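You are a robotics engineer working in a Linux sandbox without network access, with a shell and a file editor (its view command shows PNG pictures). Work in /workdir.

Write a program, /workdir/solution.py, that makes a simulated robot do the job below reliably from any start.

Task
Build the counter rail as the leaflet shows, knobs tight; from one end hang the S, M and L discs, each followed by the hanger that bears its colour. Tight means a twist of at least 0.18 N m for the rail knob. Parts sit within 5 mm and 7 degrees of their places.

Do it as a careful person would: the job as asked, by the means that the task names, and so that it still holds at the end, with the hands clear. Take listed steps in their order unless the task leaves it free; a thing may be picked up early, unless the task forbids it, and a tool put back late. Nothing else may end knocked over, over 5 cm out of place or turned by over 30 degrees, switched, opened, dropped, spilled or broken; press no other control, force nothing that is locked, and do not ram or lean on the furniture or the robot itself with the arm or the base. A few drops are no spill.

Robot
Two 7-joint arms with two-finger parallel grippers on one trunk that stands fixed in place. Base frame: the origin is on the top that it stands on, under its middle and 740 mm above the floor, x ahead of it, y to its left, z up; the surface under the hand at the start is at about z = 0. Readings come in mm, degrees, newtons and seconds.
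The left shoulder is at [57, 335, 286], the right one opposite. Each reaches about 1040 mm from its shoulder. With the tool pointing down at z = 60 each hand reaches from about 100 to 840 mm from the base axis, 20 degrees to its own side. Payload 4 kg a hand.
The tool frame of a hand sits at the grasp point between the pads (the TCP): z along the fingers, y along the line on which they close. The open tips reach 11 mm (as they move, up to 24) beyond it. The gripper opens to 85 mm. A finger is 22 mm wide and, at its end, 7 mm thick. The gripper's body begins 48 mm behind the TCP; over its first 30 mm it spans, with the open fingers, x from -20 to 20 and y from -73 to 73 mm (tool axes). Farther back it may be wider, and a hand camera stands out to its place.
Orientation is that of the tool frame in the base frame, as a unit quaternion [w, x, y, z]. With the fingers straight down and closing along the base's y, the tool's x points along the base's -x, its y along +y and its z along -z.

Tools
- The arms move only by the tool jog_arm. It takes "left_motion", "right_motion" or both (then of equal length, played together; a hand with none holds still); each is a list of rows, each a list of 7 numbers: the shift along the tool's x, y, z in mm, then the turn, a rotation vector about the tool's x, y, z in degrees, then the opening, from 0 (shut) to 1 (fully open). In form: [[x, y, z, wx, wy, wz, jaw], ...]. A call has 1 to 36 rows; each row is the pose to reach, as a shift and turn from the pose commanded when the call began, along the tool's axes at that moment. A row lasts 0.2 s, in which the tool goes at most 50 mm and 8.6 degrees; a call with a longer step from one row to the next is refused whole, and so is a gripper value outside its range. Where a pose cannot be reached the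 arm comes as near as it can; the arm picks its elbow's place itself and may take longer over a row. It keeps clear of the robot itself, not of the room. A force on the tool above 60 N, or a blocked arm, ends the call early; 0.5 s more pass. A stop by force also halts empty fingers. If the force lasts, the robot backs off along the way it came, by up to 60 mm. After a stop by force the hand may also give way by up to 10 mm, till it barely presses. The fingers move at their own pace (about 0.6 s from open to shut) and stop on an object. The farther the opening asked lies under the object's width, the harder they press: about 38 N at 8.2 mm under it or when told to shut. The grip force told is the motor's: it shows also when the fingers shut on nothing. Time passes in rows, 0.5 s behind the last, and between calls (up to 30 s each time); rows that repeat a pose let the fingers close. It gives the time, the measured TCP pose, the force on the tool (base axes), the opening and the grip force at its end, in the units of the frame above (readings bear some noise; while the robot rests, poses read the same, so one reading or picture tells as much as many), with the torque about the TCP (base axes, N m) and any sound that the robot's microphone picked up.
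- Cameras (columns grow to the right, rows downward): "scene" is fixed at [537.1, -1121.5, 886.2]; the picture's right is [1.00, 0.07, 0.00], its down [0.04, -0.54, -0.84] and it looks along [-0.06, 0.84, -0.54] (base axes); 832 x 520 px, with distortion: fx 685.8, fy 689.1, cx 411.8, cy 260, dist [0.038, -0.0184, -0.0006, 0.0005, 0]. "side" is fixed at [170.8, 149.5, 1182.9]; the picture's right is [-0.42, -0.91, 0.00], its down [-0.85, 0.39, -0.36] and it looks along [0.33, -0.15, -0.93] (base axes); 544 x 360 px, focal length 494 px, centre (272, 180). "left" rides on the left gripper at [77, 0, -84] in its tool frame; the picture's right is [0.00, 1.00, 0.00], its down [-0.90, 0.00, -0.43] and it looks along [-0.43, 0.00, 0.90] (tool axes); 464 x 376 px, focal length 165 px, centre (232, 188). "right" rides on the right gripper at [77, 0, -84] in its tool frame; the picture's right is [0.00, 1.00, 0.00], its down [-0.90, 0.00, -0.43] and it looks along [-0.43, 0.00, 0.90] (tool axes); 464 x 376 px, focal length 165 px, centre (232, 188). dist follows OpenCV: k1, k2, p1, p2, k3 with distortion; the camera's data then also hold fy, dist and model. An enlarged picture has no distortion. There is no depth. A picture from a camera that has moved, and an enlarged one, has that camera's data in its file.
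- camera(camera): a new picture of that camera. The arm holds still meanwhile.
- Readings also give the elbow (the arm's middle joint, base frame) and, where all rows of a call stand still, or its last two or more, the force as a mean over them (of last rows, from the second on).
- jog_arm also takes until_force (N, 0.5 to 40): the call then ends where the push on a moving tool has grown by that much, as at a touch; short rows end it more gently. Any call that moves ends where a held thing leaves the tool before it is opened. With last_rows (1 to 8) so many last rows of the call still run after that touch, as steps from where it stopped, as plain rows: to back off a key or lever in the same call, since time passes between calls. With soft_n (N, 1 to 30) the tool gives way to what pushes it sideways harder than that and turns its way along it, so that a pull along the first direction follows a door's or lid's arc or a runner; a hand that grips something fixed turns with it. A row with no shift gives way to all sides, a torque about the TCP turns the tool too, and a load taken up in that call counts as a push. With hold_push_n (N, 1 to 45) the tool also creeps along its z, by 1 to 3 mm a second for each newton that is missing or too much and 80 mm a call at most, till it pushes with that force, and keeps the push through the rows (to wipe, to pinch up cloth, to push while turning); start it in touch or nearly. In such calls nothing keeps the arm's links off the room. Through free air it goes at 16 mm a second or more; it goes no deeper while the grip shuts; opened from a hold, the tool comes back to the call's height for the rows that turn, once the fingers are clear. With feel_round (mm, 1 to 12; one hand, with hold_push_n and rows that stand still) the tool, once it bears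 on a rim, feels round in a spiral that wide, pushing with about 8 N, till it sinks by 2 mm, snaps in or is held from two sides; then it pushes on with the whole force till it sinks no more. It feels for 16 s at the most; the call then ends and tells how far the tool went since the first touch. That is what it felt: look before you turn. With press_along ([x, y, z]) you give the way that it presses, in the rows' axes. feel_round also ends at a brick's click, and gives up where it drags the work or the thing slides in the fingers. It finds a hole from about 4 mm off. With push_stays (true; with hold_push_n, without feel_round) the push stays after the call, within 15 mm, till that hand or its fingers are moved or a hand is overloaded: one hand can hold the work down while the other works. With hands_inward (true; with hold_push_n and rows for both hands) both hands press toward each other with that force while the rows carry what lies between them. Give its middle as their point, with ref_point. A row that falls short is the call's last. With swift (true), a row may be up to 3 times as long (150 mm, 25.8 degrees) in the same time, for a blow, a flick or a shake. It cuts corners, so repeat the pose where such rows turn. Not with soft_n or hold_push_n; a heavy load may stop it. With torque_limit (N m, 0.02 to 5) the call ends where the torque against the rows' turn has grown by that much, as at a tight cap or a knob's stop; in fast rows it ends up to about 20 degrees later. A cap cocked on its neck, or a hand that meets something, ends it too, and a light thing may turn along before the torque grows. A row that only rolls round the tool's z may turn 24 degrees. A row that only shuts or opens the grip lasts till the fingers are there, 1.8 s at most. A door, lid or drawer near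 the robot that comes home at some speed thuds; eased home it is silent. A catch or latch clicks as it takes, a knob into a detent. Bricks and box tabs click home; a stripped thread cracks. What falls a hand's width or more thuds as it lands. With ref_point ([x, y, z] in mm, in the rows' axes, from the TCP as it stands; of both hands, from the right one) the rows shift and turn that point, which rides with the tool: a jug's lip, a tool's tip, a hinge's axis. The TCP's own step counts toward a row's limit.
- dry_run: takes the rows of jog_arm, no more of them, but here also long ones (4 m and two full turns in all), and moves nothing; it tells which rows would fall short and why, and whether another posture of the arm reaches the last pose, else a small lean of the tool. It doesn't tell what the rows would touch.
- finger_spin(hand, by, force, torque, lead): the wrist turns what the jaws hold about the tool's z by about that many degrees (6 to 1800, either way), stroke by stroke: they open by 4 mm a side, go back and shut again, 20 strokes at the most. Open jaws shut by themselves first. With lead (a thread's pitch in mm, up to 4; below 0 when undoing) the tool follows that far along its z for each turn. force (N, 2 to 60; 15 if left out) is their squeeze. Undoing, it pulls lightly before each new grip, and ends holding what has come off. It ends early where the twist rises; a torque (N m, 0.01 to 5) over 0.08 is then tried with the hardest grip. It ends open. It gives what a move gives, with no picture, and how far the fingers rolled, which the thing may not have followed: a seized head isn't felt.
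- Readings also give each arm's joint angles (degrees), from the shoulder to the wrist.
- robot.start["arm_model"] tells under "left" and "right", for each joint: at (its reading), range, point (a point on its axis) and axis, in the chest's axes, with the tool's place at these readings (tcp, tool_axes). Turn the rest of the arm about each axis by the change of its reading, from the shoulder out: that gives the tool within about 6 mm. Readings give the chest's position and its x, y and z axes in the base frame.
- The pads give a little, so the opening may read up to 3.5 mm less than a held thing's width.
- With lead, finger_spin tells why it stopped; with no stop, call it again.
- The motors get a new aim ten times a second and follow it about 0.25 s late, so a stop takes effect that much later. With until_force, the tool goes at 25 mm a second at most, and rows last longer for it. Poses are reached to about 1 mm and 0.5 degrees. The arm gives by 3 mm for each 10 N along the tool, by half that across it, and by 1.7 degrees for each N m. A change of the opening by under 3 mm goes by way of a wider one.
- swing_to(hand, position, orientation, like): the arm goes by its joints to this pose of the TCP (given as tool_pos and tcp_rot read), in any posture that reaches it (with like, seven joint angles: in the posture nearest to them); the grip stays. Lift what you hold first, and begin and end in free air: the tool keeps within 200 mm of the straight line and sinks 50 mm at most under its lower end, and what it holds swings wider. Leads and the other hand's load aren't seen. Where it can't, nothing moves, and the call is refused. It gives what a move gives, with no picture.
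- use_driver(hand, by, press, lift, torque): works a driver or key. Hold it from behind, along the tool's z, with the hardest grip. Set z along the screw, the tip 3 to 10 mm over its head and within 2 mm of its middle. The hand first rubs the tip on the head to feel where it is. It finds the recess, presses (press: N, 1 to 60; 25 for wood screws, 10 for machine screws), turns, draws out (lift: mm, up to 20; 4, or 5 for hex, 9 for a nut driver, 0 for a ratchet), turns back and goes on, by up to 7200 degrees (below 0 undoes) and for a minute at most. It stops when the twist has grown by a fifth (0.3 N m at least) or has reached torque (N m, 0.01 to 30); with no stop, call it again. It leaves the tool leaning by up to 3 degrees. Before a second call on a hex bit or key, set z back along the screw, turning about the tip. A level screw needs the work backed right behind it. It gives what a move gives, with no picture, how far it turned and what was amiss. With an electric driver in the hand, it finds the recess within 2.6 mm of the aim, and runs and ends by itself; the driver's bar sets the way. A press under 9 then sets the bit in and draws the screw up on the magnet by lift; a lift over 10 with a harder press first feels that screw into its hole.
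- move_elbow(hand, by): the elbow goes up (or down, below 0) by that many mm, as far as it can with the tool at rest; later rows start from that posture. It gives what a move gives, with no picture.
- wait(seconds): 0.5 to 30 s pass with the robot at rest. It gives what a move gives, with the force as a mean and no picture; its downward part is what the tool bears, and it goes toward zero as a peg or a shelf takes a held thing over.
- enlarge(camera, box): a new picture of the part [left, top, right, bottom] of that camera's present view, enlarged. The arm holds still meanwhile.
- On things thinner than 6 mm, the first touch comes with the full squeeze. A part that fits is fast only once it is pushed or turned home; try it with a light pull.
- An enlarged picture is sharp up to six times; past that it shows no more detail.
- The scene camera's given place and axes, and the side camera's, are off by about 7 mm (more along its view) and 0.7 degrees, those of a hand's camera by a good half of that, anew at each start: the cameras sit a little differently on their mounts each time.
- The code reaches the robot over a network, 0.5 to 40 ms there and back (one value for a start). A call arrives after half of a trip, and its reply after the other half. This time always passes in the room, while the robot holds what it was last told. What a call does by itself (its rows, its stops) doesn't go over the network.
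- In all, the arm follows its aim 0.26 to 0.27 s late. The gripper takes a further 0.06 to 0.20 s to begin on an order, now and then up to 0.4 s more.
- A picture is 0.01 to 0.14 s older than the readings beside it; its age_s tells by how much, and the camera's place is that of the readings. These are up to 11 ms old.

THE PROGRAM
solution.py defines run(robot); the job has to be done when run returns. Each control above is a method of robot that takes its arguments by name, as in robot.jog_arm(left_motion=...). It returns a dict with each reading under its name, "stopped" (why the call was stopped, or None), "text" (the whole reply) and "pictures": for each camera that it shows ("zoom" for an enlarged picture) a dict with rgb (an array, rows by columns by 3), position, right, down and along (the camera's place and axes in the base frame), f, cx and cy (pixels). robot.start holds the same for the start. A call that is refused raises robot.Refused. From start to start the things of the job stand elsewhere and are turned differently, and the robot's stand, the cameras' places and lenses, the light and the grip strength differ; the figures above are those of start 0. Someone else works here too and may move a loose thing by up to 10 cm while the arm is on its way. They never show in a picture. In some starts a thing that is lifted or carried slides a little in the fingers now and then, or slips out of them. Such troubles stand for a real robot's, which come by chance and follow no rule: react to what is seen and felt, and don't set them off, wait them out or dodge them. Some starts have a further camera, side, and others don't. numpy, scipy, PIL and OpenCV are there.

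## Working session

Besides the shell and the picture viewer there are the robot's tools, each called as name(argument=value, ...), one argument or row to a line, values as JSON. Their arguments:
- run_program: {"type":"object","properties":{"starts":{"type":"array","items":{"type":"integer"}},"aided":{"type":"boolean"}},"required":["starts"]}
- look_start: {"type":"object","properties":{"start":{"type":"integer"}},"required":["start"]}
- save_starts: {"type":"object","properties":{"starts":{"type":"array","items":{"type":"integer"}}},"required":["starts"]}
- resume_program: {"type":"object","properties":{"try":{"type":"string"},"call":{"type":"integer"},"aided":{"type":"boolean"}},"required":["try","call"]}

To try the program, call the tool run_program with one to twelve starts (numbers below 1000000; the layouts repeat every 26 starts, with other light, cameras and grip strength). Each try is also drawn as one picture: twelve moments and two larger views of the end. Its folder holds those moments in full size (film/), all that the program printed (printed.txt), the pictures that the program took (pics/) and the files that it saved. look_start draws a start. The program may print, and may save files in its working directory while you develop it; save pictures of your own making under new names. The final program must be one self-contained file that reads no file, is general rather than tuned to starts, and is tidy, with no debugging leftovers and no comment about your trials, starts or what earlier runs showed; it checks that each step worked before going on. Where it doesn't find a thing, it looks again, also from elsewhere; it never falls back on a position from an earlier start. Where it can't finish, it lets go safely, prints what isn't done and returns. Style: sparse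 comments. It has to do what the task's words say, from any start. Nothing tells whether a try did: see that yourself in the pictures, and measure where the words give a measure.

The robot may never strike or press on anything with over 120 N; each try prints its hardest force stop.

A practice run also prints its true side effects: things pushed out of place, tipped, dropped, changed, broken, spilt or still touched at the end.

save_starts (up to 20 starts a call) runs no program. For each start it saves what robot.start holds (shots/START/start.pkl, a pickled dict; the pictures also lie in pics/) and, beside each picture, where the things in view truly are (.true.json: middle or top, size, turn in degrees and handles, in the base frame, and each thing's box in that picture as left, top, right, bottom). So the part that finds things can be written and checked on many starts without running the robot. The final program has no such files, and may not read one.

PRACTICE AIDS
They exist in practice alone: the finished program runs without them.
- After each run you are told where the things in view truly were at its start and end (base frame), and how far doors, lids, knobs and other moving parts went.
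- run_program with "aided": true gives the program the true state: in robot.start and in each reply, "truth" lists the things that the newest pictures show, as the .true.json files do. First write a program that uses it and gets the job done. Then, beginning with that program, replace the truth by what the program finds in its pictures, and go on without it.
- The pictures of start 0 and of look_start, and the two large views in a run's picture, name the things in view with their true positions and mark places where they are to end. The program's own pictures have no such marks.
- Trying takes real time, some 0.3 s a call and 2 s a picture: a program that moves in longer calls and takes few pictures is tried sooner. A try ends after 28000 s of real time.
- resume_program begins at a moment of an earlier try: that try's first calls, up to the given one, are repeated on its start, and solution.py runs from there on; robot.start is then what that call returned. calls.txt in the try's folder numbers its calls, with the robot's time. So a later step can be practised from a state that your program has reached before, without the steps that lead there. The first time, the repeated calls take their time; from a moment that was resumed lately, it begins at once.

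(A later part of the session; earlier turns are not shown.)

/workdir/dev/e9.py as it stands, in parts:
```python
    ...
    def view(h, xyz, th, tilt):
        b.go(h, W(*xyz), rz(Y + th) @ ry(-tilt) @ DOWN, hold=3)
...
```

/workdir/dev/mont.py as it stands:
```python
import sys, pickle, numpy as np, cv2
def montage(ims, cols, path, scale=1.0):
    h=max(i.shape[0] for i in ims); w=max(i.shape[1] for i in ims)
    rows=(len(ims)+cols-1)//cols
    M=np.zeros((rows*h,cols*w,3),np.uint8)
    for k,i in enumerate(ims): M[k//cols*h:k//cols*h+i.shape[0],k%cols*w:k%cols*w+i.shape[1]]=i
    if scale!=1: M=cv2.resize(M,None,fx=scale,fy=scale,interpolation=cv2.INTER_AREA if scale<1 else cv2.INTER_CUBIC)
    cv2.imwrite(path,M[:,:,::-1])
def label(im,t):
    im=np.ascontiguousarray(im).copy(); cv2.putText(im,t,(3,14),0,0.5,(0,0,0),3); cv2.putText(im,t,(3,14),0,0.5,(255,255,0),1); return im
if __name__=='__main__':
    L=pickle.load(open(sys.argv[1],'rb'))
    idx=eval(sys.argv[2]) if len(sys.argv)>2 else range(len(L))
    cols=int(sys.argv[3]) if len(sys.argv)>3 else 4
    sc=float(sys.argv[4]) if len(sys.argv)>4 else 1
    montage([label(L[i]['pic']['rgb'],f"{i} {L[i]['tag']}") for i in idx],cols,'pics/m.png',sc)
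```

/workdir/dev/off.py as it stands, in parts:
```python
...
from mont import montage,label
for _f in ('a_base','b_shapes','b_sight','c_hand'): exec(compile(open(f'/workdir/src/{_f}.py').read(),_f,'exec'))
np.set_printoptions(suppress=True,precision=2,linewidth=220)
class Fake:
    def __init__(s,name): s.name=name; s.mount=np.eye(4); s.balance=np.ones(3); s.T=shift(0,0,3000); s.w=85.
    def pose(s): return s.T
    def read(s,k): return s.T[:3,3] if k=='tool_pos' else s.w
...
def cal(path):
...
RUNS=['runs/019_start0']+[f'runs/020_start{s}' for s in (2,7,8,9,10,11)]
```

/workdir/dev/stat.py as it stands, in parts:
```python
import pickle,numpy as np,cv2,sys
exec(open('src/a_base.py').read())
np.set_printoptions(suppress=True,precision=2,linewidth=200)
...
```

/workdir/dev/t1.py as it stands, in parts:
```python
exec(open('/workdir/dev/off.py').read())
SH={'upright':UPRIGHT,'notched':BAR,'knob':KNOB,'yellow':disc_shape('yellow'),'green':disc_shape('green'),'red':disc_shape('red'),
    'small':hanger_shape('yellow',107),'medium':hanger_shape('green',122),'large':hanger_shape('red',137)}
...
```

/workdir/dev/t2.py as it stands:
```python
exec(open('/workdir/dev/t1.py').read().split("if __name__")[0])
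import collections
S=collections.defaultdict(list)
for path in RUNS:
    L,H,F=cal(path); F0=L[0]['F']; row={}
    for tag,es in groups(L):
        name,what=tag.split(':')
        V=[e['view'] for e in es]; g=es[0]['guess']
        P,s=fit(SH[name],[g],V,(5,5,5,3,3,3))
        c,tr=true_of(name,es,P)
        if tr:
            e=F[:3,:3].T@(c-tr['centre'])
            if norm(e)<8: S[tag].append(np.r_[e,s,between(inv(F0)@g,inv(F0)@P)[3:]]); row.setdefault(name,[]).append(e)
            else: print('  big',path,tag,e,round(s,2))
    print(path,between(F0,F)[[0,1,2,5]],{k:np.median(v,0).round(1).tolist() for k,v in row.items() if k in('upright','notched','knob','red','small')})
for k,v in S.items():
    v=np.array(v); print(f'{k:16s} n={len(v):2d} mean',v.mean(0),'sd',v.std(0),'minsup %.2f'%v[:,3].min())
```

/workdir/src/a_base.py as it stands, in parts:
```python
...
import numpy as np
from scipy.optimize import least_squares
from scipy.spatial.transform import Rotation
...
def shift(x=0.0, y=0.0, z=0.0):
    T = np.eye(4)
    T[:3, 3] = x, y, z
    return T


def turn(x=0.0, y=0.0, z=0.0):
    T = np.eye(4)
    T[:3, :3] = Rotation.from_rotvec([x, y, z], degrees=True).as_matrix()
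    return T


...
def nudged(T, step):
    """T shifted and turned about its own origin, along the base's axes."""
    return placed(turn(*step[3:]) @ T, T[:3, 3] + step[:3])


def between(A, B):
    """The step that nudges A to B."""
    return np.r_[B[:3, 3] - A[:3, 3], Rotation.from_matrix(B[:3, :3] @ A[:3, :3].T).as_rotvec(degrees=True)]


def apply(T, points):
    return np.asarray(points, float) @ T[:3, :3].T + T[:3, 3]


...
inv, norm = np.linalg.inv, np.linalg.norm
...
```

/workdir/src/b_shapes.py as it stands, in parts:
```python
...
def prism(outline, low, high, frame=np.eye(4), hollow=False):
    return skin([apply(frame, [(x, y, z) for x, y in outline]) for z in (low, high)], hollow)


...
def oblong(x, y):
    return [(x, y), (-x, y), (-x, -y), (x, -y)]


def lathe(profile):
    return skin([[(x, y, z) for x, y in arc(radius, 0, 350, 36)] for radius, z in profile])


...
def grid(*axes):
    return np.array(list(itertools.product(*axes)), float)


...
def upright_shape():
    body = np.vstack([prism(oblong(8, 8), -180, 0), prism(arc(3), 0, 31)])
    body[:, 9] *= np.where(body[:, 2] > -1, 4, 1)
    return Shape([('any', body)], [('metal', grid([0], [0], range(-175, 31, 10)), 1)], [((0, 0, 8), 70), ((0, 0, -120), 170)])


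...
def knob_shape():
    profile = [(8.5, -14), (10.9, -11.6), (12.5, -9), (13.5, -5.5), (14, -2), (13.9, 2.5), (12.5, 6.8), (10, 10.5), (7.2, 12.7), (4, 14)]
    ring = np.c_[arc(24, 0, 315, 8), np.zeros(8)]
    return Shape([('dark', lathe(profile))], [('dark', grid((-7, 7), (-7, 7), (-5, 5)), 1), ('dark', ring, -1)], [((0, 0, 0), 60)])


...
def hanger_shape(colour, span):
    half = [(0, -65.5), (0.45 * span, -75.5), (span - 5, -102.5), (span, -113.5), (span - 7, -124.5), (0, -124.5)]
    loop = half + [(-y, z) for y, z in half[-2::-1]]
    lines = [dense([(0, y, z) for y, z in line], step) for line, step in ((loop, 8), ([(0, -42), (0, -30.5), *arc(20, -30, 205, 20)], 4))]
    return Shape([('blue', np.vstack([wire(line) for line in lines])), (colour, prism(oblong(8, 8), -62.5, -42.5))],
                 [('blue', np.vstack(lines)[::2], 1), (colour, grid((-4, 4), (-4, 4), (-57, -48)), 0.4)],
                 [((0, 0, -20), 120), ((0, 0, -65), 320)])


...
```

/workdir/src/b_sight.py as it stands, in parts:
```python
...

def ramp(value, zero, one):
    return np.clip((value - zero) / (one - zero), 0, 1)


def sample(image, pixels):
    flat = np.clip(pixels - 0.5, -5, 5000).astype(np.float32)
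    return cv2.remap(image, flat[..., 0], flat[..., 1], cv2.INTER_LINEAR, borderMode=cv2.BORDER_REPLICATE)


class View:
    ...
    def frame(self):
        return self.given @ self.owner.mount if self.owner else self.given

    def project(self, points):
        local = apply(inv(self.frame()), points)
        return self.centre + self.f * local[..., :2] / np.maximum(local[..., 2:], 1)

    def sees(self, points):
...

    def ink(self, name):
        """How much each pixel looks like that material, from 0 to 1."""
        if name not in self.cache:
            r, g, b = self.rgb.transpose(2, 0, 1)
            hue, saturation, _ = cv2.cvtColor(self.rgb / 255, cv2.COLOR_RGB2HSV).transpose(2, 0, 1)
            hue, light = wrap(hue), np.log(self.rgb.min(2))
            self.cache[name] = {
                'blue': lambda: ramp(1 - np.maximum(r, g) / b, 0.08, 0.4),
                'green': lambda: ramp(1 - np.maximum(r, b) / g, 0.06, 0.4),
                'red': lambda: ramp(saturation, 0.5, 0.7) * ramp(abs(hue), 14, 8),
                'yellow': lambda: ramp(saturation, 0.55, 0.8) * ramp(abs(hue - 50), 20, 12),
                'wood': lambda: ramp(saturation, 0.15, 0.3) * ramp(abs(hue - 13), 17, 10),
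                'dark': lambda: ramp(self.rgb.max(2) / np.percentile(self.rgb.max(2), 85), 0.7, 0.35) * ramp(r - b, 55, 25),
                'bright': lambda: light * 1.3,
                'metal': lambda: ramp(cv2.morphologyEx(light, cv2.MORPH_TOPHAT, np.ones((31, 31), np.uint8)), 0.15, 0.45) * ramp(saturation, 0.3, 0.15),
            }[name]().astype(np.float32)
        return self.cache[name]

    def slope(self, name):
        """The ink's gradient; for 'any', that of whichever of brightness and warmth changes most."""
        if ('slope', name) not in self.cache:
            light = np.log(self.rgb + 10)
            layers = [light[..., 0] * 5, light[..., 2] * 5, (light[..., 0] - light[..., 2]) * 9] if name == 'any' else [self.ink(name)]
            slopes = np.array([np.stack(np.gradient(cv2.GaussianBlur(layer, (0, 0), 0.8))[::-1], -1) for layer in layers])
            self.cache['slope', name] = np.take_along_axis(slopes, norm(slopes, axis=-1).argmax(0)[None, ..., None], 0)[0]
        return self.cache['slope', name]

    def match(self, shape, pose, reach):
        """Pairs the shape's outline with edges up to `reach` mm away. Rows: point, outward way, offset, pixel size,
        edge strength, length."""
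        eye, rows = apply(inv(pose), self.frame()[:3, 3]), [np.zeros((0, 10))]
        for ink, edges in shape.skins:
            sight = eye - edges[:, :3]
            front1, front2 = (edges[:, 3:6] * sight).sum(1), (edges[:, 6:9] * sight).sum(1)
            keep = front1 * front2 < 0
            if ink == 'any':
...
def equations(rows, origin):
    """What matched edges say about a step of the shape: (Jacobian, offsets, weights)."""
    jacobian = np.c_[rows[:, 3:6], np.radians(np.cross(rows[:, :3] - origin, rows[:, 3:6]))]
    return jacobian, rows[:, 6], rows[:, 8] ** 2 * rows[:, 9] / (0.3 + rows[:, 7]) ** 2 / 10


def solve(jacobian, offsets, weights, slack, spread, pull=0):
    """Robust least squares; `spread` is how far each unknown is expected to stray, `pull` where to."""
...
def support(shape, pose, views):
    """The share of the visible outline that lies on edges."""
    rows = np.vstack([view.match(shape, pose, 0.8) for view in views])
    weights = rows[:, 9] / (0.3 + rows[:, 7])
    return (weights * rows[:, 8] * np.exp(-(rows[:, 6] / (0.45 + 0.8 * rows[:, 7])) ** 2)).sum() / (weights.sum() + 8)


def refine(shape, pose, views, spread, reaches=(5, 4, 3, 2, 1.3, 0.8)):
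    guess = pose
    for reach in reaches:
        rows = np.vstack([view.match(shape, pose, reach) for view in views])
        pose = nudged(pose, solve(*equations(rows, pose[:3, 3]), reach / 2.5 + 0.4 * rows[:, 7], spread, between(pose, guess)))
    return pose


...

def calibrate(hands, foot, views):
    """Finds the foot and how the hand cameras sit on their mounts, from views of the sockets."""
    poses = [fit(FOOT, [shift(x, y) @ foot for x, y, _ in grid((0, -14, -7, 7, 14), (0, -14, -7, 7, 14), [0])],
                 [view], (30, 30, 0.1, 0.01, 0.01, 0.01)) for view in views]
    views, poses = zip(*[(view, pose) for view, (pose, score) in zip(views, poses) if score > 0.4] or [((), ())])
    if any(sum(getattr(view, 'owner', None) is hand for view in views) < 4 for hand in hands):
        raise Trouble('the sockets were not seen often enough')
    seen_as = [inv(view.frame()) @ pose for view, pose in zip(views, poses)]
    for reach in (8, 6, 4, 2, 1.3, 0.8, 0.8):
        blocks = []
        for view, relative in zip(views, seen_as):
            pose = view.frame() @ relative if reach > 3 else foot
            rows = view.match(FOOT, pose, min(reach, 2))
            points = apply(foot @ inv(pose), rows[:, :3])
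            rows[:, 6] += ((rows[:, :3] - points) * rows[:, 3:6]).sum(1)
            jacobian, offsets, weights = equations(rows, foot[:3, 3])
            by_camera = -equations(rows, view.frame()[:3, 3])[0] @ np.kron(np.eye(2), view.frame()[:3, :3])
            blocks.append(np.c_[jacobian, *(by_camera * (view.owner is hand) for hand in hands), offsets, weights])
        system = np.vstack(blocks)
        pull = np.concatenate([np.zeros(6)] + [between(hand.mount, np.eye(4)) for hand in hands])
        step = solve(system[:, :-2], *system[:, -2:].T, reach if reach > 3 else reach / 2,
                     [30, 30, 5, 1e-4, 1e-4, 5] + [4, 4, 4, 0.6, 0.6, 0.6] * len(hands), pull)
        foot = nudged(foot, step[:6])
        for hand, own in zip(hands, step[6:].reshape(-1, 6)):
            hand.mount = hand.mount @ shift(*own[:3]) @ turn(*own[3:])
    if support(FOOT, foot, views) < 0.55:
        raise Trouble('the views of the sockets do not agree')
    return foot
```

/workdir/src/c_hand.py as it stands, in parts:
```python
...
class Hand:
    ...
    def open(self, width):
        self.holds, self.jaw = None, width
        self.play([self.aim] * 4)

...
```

View /workdir/pics/m.png

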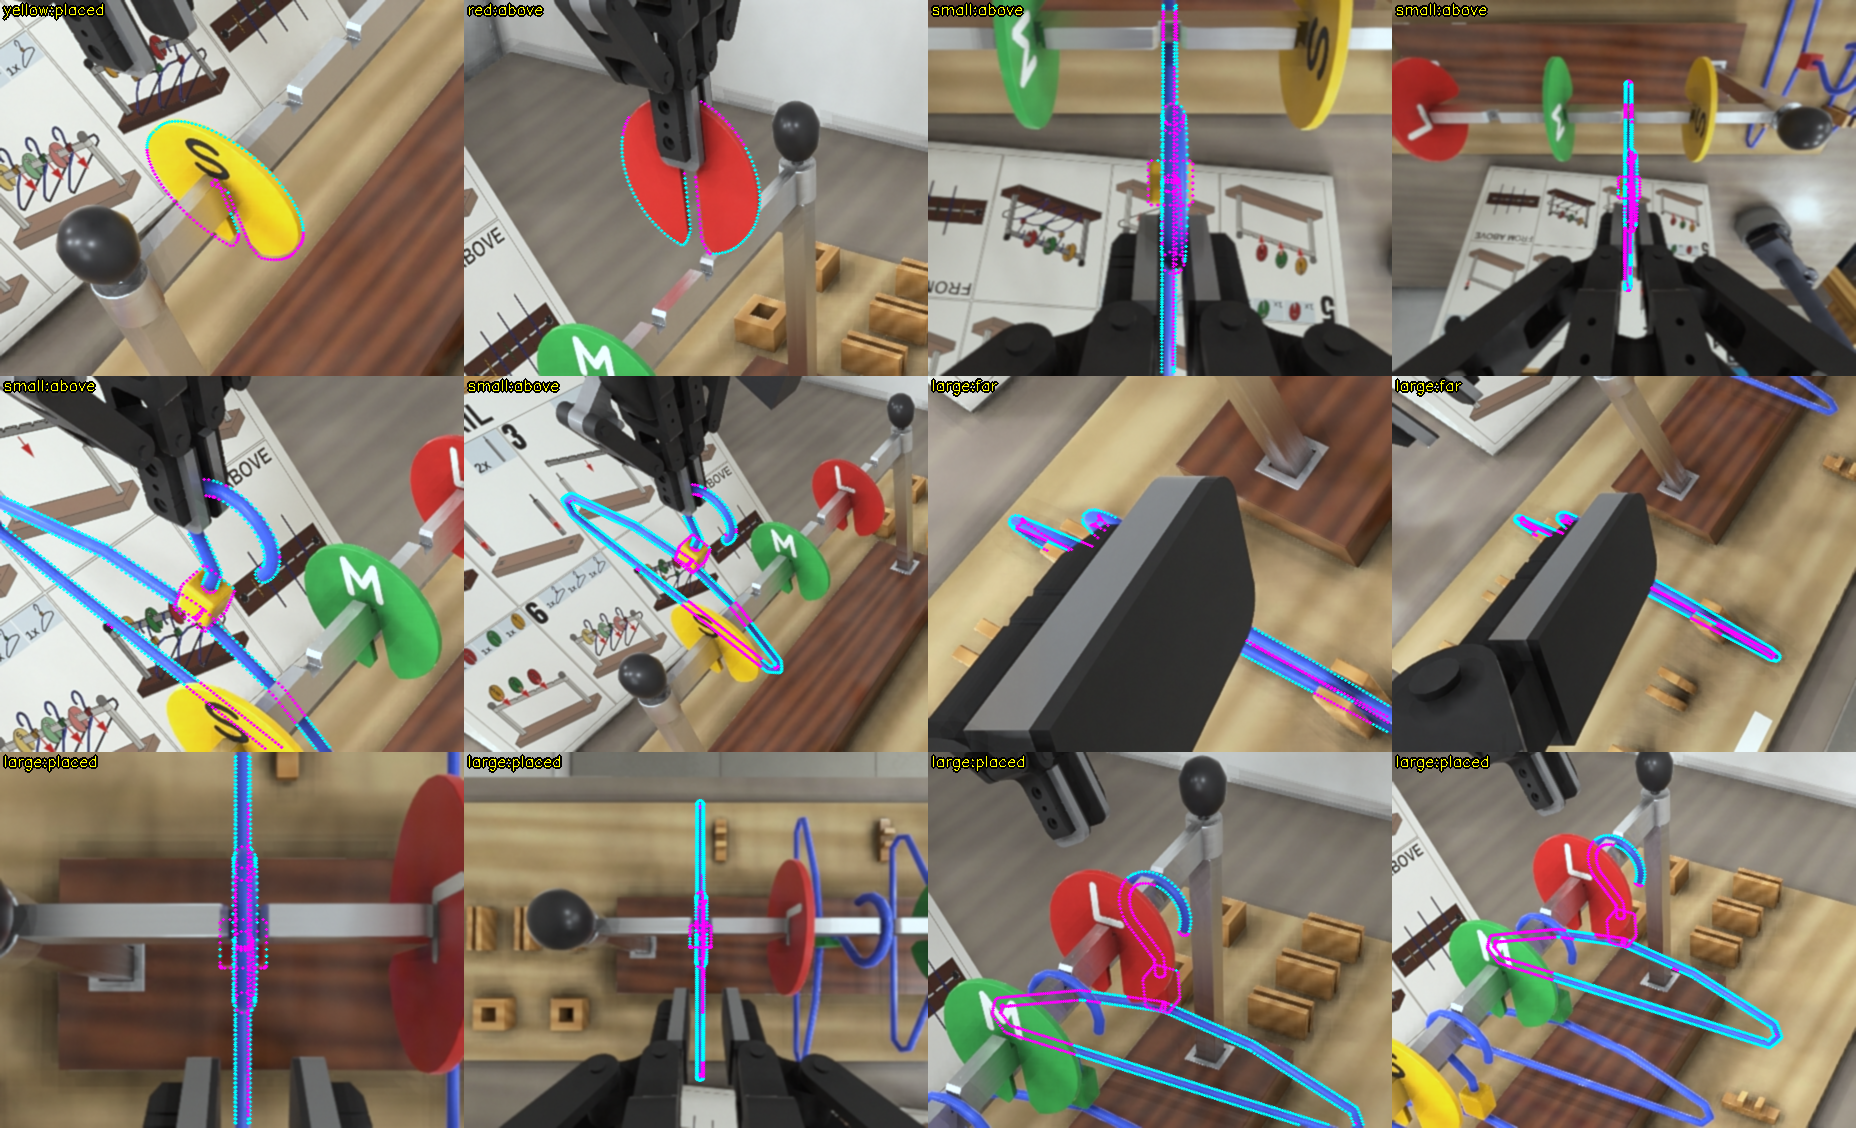

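```bash
cd /workdir && cat > dev/t4.py <<'EOF'
exec(open('/workdir/dev/t1.py').read().split("if __name__")[0])
L,H,F=cal('runs/020_start8'); ims=[]
def boxes(v):
    im=np.clip(v.rgb,0,255).astype(np.uint8).copy()
    for to_tool,bs in v.blockers:
        for lo,hi in bs:
            P=apply(inv(to_tool),grid(*zip(lo,hi)))
            if apply(inv(v.frame()),P)[:,2].min()<5: continue
            cv2.polylines(im,[cv2.convexHull(v.project(P).astype(np.int32))],True,(0,255,255),1)
    return im
E=[e for e in L[1:] if e['tag'] in('post','survey')]
ims=[boxes(e['view']) for e in E[:1]+E[2:6]]
for t in('upright:above','red:above','knob:placed'): ims.append(boxes([e for e in L[1:] if e['tag']==t and e['hand']=='right'][0]['view']))
montage(ims,4,'pics/m.png')
EOF
python dev/t4.py
```

```text
(no output)
```

View /workdir/pics/m.png

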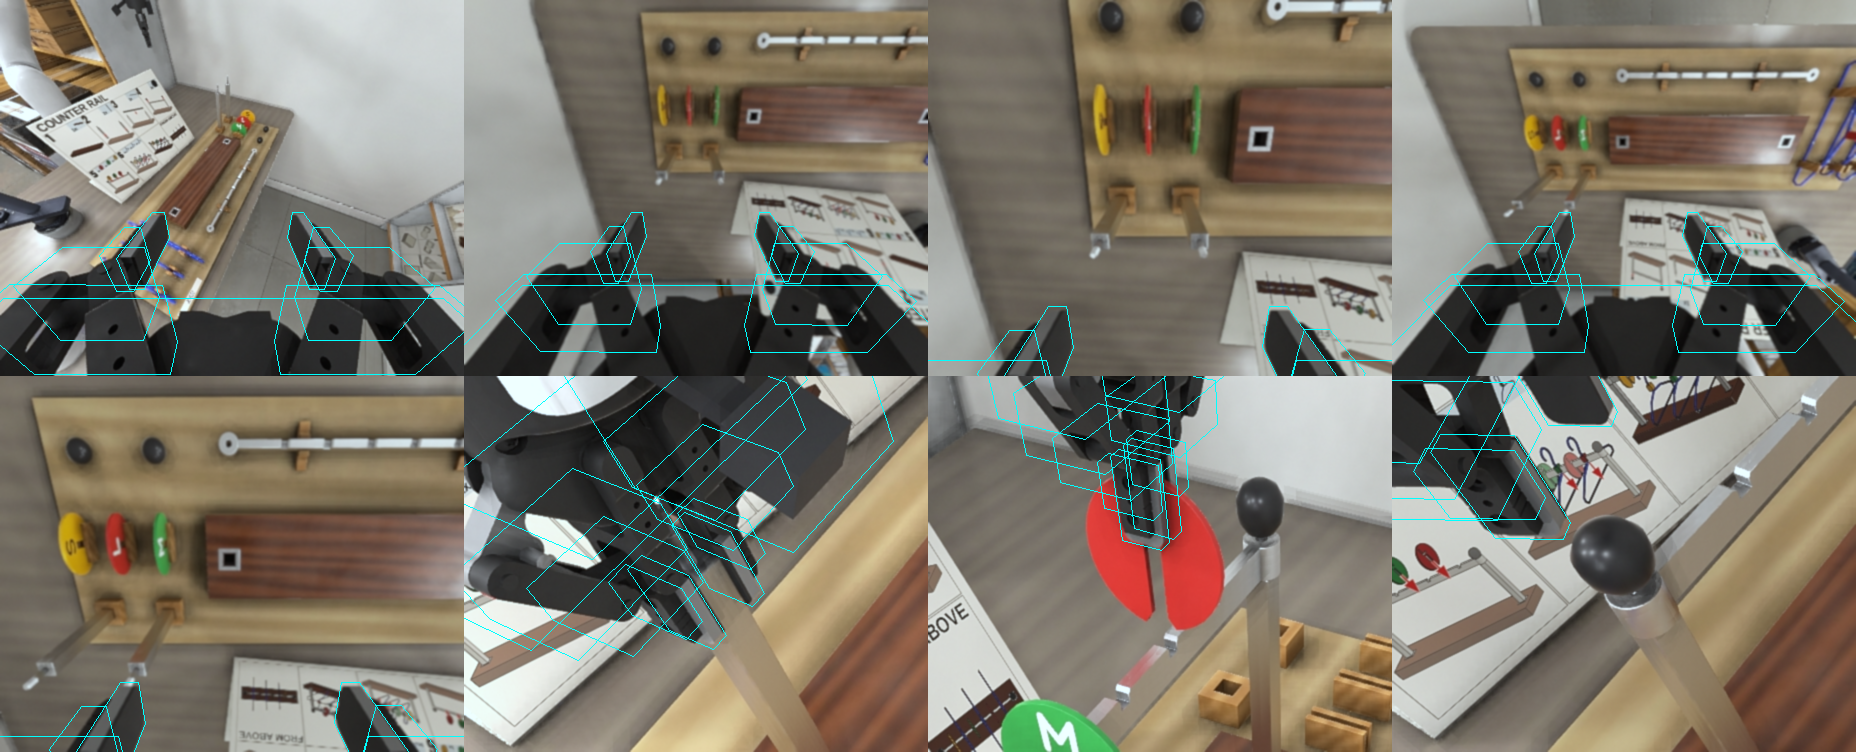

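```bash
cd /workdir && python - <<'EOF'
s=open('src/b_sight.py').read()
old=s[s.index("    def slope(self, name):"):s.index("    def match(self")]
new='''    def slope(self, name):
        """The gradient toward that material; for 'any', that of whichever of brightness and warmth changes most."""
        if ('slope', name) not in self.cache:
            light, gate = np.log(self.rgb + 10), 1
            if name == 'any':
                layers = [light[..., 0] * 5, light[..., 2] * 5, (light[..., 0] - light[..., 2]) * 9]
            elif name == 'bright':
                layers = [light.min(2) * 1.5]
            else:
                layers = [self.rgb @ np.float32(TINTS[name]) / np.percentile(self.rgb, 85) * 3]
                gate = cv2.dilate(self.ink(name), np.ones((7, 7), np.uint8))[..., None]
            slopes = np.array([np.stack(np.gradient(cv2.GaussianBlur(layer, (0, 0), 0.8))[::-1], -1) for layer in layers])
            self.cache['slope', name] = gate * np.take_along_axis(slopes, norm(slopes, axis=-1).argmax(0)[None, ..., None], 0)[0]
        return self.cache['slope', name]

'''
s=s.replace(old,new)
s=s.replace("                'bright': lambda: light * 1.3,\n","")
s=s.replace("def ramp(value","TINTS = {'blue': (-0.5, -0.5, 1), 'green': (-0.7, 1, -0.3), 'red': (1, -0.7, -0.3), 'yellow': (0.4, 0.6, -1), 'dark': (-1, -0.5, 0)}\n\n\ndef ramp(value")
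old=s[s.index("def refine("):s.index("def calibrate(")]
new='''def refine(shape, pose, views, spread, axes, reaches=(5, 4, 3, 2, 1.3, 0.8)):
    """`spread` is how far the pose may be off, along and about `axes`. The outline may also swell a little."""
    guess, basis = pose, np.kron(np.eye(2), axes[:3, :3])
    for reach in reaches:
        rows = np.vstack([view.match(shape, pose, reach) for view in views])
        jacobian, offsets, weights = equations(rows, pose[:3, 3])
        step = solve(np.c_[jacobian @ basis, np.ones(len(rows))], offsets, weights, reach / 2.5 + 0.4 * rows[:, 7],
                     [*spread, 0.15], np.r_[between(pose, guess) @ basis, 0])
        pose = nudged(pose, basis @ step[:6])
        SWELL[0] = step[6]
    return pose


def fit(shape, guesses, views, spread, axes=np.eye(4)):
    """The best pose near any of the guesses, with its support. The first guess has the benefit of the doubt."""
    poses = [refine(shape, guess, views, spread, axes) for guess in guesses]
    scores = np.array([support(shape, pose, views) for pose in poses])
    best = np.argmax(scores * np.r_[1.06, np.ones(len(poses) - 1)])
    return poses[best], scores[best]


'''
s=s.replace(old,new)
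open('src/b_sight.py','w').write(s)
s=open('dev/off.py').read().replace("class Fake:","SWELL=[0]\nclass Fake:")
open('dev/off.py','w').write(s)
s=open('dev/t2.py').read().replace("np.r_[e,s,between(inv(F0)@g,inv(F0)@P)[3:]]","np.r_[e,s,SWELL[0]]").replace("for k,v in S.items():","for k,v in S.items():\n  if k.split(':')[1] in('far','near','above','placed'):")
open('dev/t2.py','w').write(s)
s=open('src/b_shapes.py').read().replace("prism(oblong(8, 8), -62.5, -42.5)","prism(oblong(7, 7), -61.5, -43.5)")
open('src/b_shapes.py','w').write(s)
EOF
rm runs/*/cal.pkl; python dev/t2.py
```

```text
runs/019_start0 [-0.09 -0.07 -0.11 -0.    0.   -0.01] [-2.63  4.99 -0.52 -0.04 -0.39 -0.23] [-2.75 -0.49 -2.43 -0.3  -0.07  0.56] 0.79 4.8 [0.98 0.99 1.03] [0.95 1.   1.06]
runs/019_start0 [-0.09 -0.07 -0.11 -0.01] {'upright': [-0.4, 0.0, -1.5], 'notched': [-0.4, -0.2, -0.0], 'knob': [-0.6, 0.1, -0.4], 'red': [-0.8, 0.1, -0.6], 'small': [-0.5, 0.6, 0.2]}
runs/020_start2 [ 0.02  0.66  0.74  0.   -0.    0.07] [ 2.37  0.18  1.13 -0.03  0.11  0.13] [ 1.43  1.63  5.35  0.14  0.17 -0.07] 0.78 5.1 [1.02 0.99 0.99] [0.96 1.   1.04]
runs/020_start2 [0.02 0.66 0.74 0.07] {'upright': [0.4, 0.6, -1.7], 'notched': [0.2, 0.5, 0.6], 'knob': [-0.2, 0.6, 0.2], 'red': [0.6, 0.8, -0.5], 'small': [-0.2, 0.5, -0.1]}
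runs/020_start7 [ 0.09  0.2   0.3   0.   -0.   -0.01] [ 1.8   0.21  1.85 -0.19 -0.1  -0.23] [-2.11 -0.21  1.34  0.11  0.03  0.25] 0.74 4.7 [0.9  1.   1.13] [0.89 1.   1.14]
runs/020_start7 [ 0.09  0.2   0.3  -0.01] {'upright': [0.1, -0.7, -0.4], 'notched': [-0.0, 0.4, 0.3]}
runs/020_start8 [ 0.15  0.34 -0.04  0.   -0.   -0.02] [-2.84  0.58 -6.22 -0.12 -0.25  0.06] [ 2.52  2.6   3.97  0.05  0.05 -0.1 ] 0.76 4.9 [0.93 1.03 1.05] [0.92 1.02 1.07]
runs/020_start8 [ 0.15  0.34 -0.04 -0.02] {'upright': [0.1, -0.6, -0.9], 'notched': [0.4, 0.2, -0.2], 'knob': [-0.3, 0.3, -0.3], 'red': [0.2, -0.5, -0.4], 'small': [-0.7, -0.3, 0.1]}
runs/020_start9 [ 0.29  0.5   0.37  0.   -0.    0.02] [-2.15  1.37 -3.77 -0.39  0.25  0.09] [ 0.47  2.51 -7.42 -0.14  0.02 -0.45] 0.75 4.8 [0.94 0.99 1.08] [0.98 0.99 1.03]
runs/020_start9 [0.29 0.5  0.37 0.02] {'upright': [0.4, 0.0, -0.6], 'notched': [-0.2, 0.1, 0.6], 'knob': [-0.2, 0.5, 0.1], 'red': [0.3, 0.4, -0.3], 'small': [-0.3, -0.0, 0.5]}
runs/020_start10 [-0.04  0.44 -0.26 -0.    0.   -0.02] [-0.01 -1.57 -9.83  0.13  0.18  0.33] [-3.3   3.85  1.06  0.22 -0.24  0.1 ] 0.85 4.8 [0.96 1.01 1.04] [1. 1. 1.]
  big runs/020_start10 knob:near [-50.28 -40.7   -0.  ] 0.0
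runs/020_start10 [-0.04  0.44 -0.26 -0.02] {'upright': [0.2, 0.6, -2.2], 'notched': [0.1, 0.5, -0.1], 'knob': [-0.5, 0.5, -0.6], 'red': [0.2, 0.5, -1.2], 'small': [-0.3, 0.5, -0.3]}
runs/020_start11 [-0.94  0.31  0.39 -0.    0.    0.01] [-1.31 -0.69  1.97 -0.44 -0.02  0.04] [ 1.92  2.28 -4.49 -0.12 -0.26  0.12] 0.82 5.1 [0.98 1.   1.02] [0.96 1.01 1.03]
runs/020_start11 [-0.94  0.31  0.39  0.01] {'upright': [-0.4, 0.7, -1.0], 'notched': [-0.5, -0.0, 0.5], 'knob': [-0.5, 0.9, -0.1], 'red': [-0.5, 0.6, -0.1], 'small': [-1.0, 0.6, 0.0]}
upright:far      n=14 mean [ 0.07  0.16 -1.52  0.71 -0.05] sd [0.51 0.55 0.55 0.02 0.02] minsup 0.67
upright:near     n=14 mean [-0.    0.32 -2.53  0.8  -0.01] sd [0.49 0.45 0.35 0.02 0.01] minsup 0.77
upright:above    n=14 mean [ 0.12  0.2  -0.28  0.67 -0.1 ] sd [0.35 0.78 0.74 0.03 0.05] minsup 0.60
upright:placed   n=14 mean [-0.05 -0.04 -1.1   0.71 -0.06] sd [0.34 0.63 0.63 0.02 0.02] minsup 0.66
notched:far      n= 7 mean [0.1  0.43 0.31 0.73 0.13] sd [0.3  0.28 0.32 0.03 0.04] minsup 0.70
notched:near     n= 7 mean [0.16 0.27 0.08 0.76 0.14] sd [0.18 0.34 0.35 0.04 0.06] minsup 0.71
notched:above    n= 6 mean [-0.06  0.16  0.16  0.69  0.02] sd [0.59 0.32 0.21 0.02 0.03] minsup 0.64
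notched:placed   n= 6 mean [-0.08  0.18  0.22  0.72  0.07] sd [0.4  0.19 0.33 0.03 0.03] minsup 0.69
knob:far         n=12 mean [-0.27  0.06 -0.31  0.68 -0.08] sd [0.49 0.43 0.52 0.03 0.01] minsup 0.63
knob:near        n=24 mean [-0.67  1.   -2.55  0.75 -0.03] sd [0.35 0.64 0.42 0.01 0.  ] minsup 0.73
knob:above       n=12 mean [-0.12  0.32  0.13  0.64 -0.05] sd [0.36 0.29 0.39 0.03 0.02] minsup 0.59
knob:placed      n=12 mean [ 0.04 -0.06  0.05  0.65 -0.07] sd [0.33 0.48 0.4  0.03 0.02] minsup 0.62
yellow:far       n= 6 mean [ 0.56  0.59 -0.66  0.55 -0.05] sd [0.53 0.37 0.56 0.02 0.01] minsup 0.51
yellow:near      n= 6 mean [ 0.18  0.23 -0.53  0.77 -0.02] sd [0.45 0.17 0.24 0.02 0.03] minsup 0.74
yellow:above     n= 6 mean [ 0.12  0.32 -0.12  0.64 -0.1 ] sd [0.61 0.62 0.68 0.07 0.03] minsup 0.50
yellow:placed    n= 6 mean [-0.06  0.09 -0.03  0.62 -0.11] sd [0.43 0.94 0.69 0.07 0.04] minsup 0.50
green:far        n= 6 mean [-0.6   0.35 -0.22  0.65 -0.03] sd [0.4  0.39 0.54 0.02 0.01] minsup 0.63
green:near       n= 6 mean [-0.61  0.48 -0.54  0.76  0.  ] sd [0.29 0.22 0.28 0.01 0.01] minsup 0.75
green:above      n= 6 mean [-0.14  0.26 -0.21  0.62 -0.1 ] sd [0.51 0.5  0.46 0.05 0.05] minsup 0.55
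green:placed     n= 6 mean [ 0.01  0.13  0.08  0.63 -0.08] sd [0.46 0.36 0.38 0.06 0.04] minsup 0.49
red:far          n= 6 mean [ 0.58  0.18 -0.59  0.6  -0.04] sd [0.8  0.55 0.55 0.04 0.01] minsup 0.54
red:near         n= 6 mean [-0.11  0.23 -1.14  0.76 -0.02] sd [0.46 0.46 0.3  0.01 0.01] minsup 0.74
red:above        n= 6 mean [-0.02  0.38 -0.26  0.63 -0.1 ] sd [0.49 0.42 0.48 0.05 0.04] minsup 0.54
red:placed       n= 6 mean [ 0.04  0.2  -0.05  0.65 -0.08] sd [0.35 0.48 0.37 0.03 0.03] minsup 0.59
small:far        n= 6 mean [-0.36  0.66  0.61  0.54  0.17] sd [0.49 0.36 0.7  0.06 0.03] minsup 0.45
small:near       n= 6 mean [-0.38 -0.11 -1.56  0.52  0.18] sd [0.35 0.28 1.01 0.06 0.07] minsup 0.42
small:above      n= 5 mean [-0.51  0.49  0.28  0.53 -0.07] sd [0.17 0.46 0.4  0.01 0.01] minsup 0.52
small:placed     n= 5 mean [-0.58  0.01  0.15  0.59  0.02] sd [0.27 0.56 0.5  0.01 0.02] minsup 0.57
medium:far       n= 5 mean [-0.35  0.5   0.87  0.57  0.15] sd [0.39 0.29 1.83 0.06 0.04] minsup 0.46
medium:near      n= 4 mean [-0.2   0.02 -0.97  0.52  0.21] sd [0.22 0.44 0.92 0.03 0.02] minsup 0.47
medium:above     n= 4 mean [-0.29  0.42  0.41  0.54 -0.04] sd [0.29 0.82 0.39 0.01 0.01] minsup 0.53
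medium:placed    n= 4 mean [-0.18  0.5  -0.02  0.56  0.03] sd [0.23 0.76 0.67 0.   0.02] minsup 0.56
large:far        n= 4 mean [-0.39  0.54 -0.72  0.54  0.1 ] sd [0.16 0.74 1.21 0.06 0.03] minsup 0.45
large:near       n= 4 mean [-0.4  -0.13 -0.92  0.53  0.2 ] sd [0.19 0.31 0.77 0.06 0.06] minsup 0.46
large:above      n= 3 mean [-0.56  0.69  0.04  0.56 -0.02] sd [0.27 0.68 0.47 0.02 0.01] minsup 0.54
large:placed     n= 3 mean [-0.17  0.32 -0.15  0.55  0.04] sd [0.2  0.47 0.59 0.01 0.02] minsup 0.54
```

```bash
cd /workdir && cat > src/b_survey.py <<'EOF'


class Survey:
    """Where each material is in the space over the table, as far as the views agree on it."""
    INKS, CELL = ('blue', 'green', 'red', 'yellow', 'dark', 'metal'), 6

    def __init__(self, views, frame):
        self.views, self.frame = views, frame @ shift(-630, -300, 0)
        size = (210, 140, 44)
        cells = np.moveaxis(np.indices(size, np.float32), 0, -1).reshape(size[0], -1, 3) * self.CELL
        totals = np.zeros((len(self.INKS) + 1, *cells.shape[:2]), np.float32)
        for view in views:
            pixels, clear = view.project(apply(self.frame, cells)), view.clear()
            width = 2 * int(view.f / 150) + 1
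            for total, layer in zip(totals, [cv2.dilate(view.ink(ink), np.ones((width, width), np.uint8)) for ink in self.INKS] + [1]):
                total += sample(layer * clear, pixels)
        self.volumes = {ink: ((total / (totals[-1] + 0.7)) ** 2).reshape(size) for ink, total in zip(self.INKS, totals)}

    def cells(self, points):
        index = np.round(apply(inv(self.frame), points) / self.CELL).astype(int)
        return tuple(np.clip(index[..., k], 0, n - 1) for k, n in enumerate(self.volumes['blue'].shape))

    def erase(self, points, inks):
        mask = np.zeros(self.volumes['blue'].shape, bool)
        mask[self.cells(points)] = True
        for ink in inks:
            self.volumes[ink][ndimage.binary_dilation(mask, iterations=2)] = 0

    def search(self, shape, upright, count=5):
        """Likely poses of the shape, found by letting many random ones climb toward its materials."""
        rng, n = np.random.default_rng(0), 2500
        ink, points, _ = shape.marks[0]
        weights = self.volumes[ink].ravel().astype(float) ** 3 + 1e-12
        seeds = np.unravel_index(rng.choice(len(weights), n, p=weights / weights.sum()), self.volumes[ink].shape)
        pivots, spots = points[rng.integers(len(points), size=n)], apply(self.frame, np.transpose(seeds) * self.CELL)
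        free = np.array([0, 0, 1] if upright else [1, 1, 1])
        turns = Rotation.from_quat(rng.normal(size=(n, 4)) * [*free, 1])

        def score(turns, spots, volumes):
            total = 0
            for ink, points, weight in shape.marks:
                world = (points - pivots[:, None]) @ turns.as_matrix().transpose(0, 2, 1) + spots[:, None]
                total += weight * (volumes[ink][self.cells(world)] * (world[..., 2] > self.frame[2, 3] - 4)).mean(1)
            return total

        for blur, keep in ((1.6, 600), (0.8, 300), (0.4, 300)):
            volumes = {ink: ndimage.gaussian_filter(self.volumes[ink], blur) for ink, _, _ in shape.marks}
            scores = score(turns, spots, volumes)
            for _ in range(30):
                scale = blur * rng.uniform(0.1, 1, (len(spots), 1)) ** 2
                tried = Rotation.from_rotvec(rng.normal(size=spots.shape) * 0.4 * scale * free) * turns, spots + rng.normal(size=spots.shape) * 10 * scale
                better = np.maximum(scores, score(*tried, volumes))
                won, scores = (better > scores)[:, None], better
                turns, spots = Rotation.from_quat(np.where(won, tried[0].as_quat(), turns.as_quat())), np.where(won, tried[1], spots)
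            best = np.argsort(-scores)[:keep]
            turns, spots, pivots = turns[best], spots[best], pivots[best]
        poses = []
        for rotation, spot, pivot in zip(turns, spots, pivots):
            pose = shift(*spot) @ turn(*rotation.as_rotvec(degrees=True)) @ shift(*-pivot)
            if len(poses) < count and all(norm(apply(pose, points).mean(0) - apply(other, points).mean(0)) > 15 for other in poses):
                poses.append(pose)
        return poses
EOF
python - <<'EOF'
s=open('src/b_sight.py').read()
s=s.replace("    def ink(self, name):",'''    def clear(self):
        """1 where the picture shows the room, 0 at its rim and on the hands."""
        rows, columns = np.mgrid[2:self.rgb.shape[0]:4, 2:self.rgb.shape[1]:4]
        rays = np.dstack([(np.dstack([columns, rows]) - self.centre) / self.f, np.ones(rows.shape)])
        return cv2.resize(self.sees(apply(self.frame(), 2000 * rays)).astype(np.float32), self.rgb.shape[1::-1])

    def ink(self, name):''')
open('src/b_sight.py','w').write(s)
s=open('src/a_base.py').read().replace("from scipy.optimize import least_squares","from scipy import ndimage")
open('src/a_base.py','w').write(s)
s=open('dev/off.py').read().replace("'b_sight','c_hand'","'b_sight','b_survey','c_hand'")
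open('dev/off.py','w').write(s)
s=open('src/b_shapes.py').read()
s=s.replace("[('metal', grid([0], [0], range(-175, 31, 10)), 1)]","[('metal', np.vstack([grid((-5, 5), (-5, 5), [0]), grid([0], [0], (10, 20, 30))]), 1), ('metal', grid([0], [0], range(-175, 0, 10)), 1)]")
s=s.replace("lathe(profile))]","lathe(0.985 * np.array(profile)))]")
open('src/b_shapes.py','w').write(s)
EOF
cat > dev/t5.py <<'EOF'
exec(open('/workdir/dev/t1.py').read().split("if __name__")[0])
for path in RUNS[int(sys.argv[1]):int(sys.argv[2])]:
    L,H,F=cal(path); V=[e['view'] for e in L[1:] if e['tag'] in('survey','post')]
    t=time.time(); S=Survey(V,F); print(path,'volume',round(time.time()-t,1))
    if len(sys.argv)>3:
        montage([label(cv2.resize(np.dstack([(S.volumes[k].max(2).T[::-1]*255).astype(np.uint8)]*3),None,fx=2,fy=2),k) for k in S.INKS],3,'pics/m.png')
    for name in ('notched','upright','upright','knob','knob','yellow','green','red','small','medium','large'):
        t=time.time(); sh=SH[name]; C=S.search(sh,True); t1=time.time()-t
        out=[]
        for c in C:
            G=[c@turn(z=a) for a in ((0,30,60) if name=='upright' else (0,180) if name in('small','medium','large') else (0,))]
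            out.append(fit(sh,G,V[1::2],(8,8,8,2,2,15)))
        k=np.argmax([o[1] for o in out]); P=out[k][0]
        S.erase(apply(P,sh.points),[m[0] for m in sh.marks[:1]])
        print(f"  {name:8s} k={k} coarse {between(F,C[k])[5]:6.1f} {apply(inv(F),C[k][:3,3]).round(0)} -> {between(np.eye(4),inv(F)@P).round(1)} sup",np.round([o[1] for o in out],2),f't={t1:.1f},{time.time()-t-t1:.1f}')
EOF
python dev/t5.py 3 4 x
```

```text
runs/020_start8 volume 4.6
  notched  k=0 coarse   -3.6 [-16. 209. -10.] -> [-14.8 203.1  -4.2   1.6   0.2  -5.6] sup [0.21 0.21 0.14 0.12 0.15] t=0.9,1.0
  upright  k=2 coarse  -14.8 [-127.  248.  174.] -> [-129.7  246.8  174.9    0.6   -1.5  -10. ] sup [0.28 0.28 0.3  0.21 0.26] t=0.6,0.6
  upright  k=2 coarse -165.2 [-129.  220.  192.] -> [-133.5  221.4  197.1    1.1   -0.6 -101.1] sup [0.33 0.31 0.33 0.27 0.22] t=0.6,0.6
  knob     k=1 coarse  114.1 [ 371. -121.   27.] -> [ 370.  -125.2   24.4   -0.2   -0.   114.3] sup [0.68 0.69 0.67 0.69 0.26] t=0.6,0.3
  knob     k=1 coarse   30.1 [ 278. -123.   32.] -> [ 280.  -125.1   25.2   -0.    -0.    29.8] sup [0.67 0.68 0.26 0.22 0.27] t=0.6,0.2
  yellow   k=0 coarse   -3.7 [384. -18.  51.] -> [385.4 -19.7  47.    0.   -0.5  -0.4] sup [0.49] t=0.5,0.1
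  green    k=0 coarse   -1.9 [276. -20.  57.] -> [274.9 -20.2  48.3   0.1  -0.2  -0.2] sup [0.46] t=0.5,0.1
  red      k=0 coarse -179.6 [329. -20.  57.] -> [330.3 -19.8  46.8   0.2  -0.  179.9] sup [0.49] t=0.5,0.1
  small    k=3 coarse    0.4 [-280.  -36.  137.] -> [-279.5  -20.4  139.4    1.     0.3   -0.4] sup [0.46 0.47 0.4  0.47 0.42] t=1.0,1.3
  medium   k=0 coarse   -0.7 [-389.  -20.  138.] -> [-389.4  -20.2  139.1    0.     0.4    0. ] sup [0.51 0.35 0.49 0.26 0.49] t=1.0,1.0
  large    k=0 coarse    0.1 [-334.  -17.  137.] -> [-334.2  -20.2  138.7    0.4    0.5   -0. ] sup [0.31 0.23 0.31 0.25 0.26] t=1.1,1.1
```

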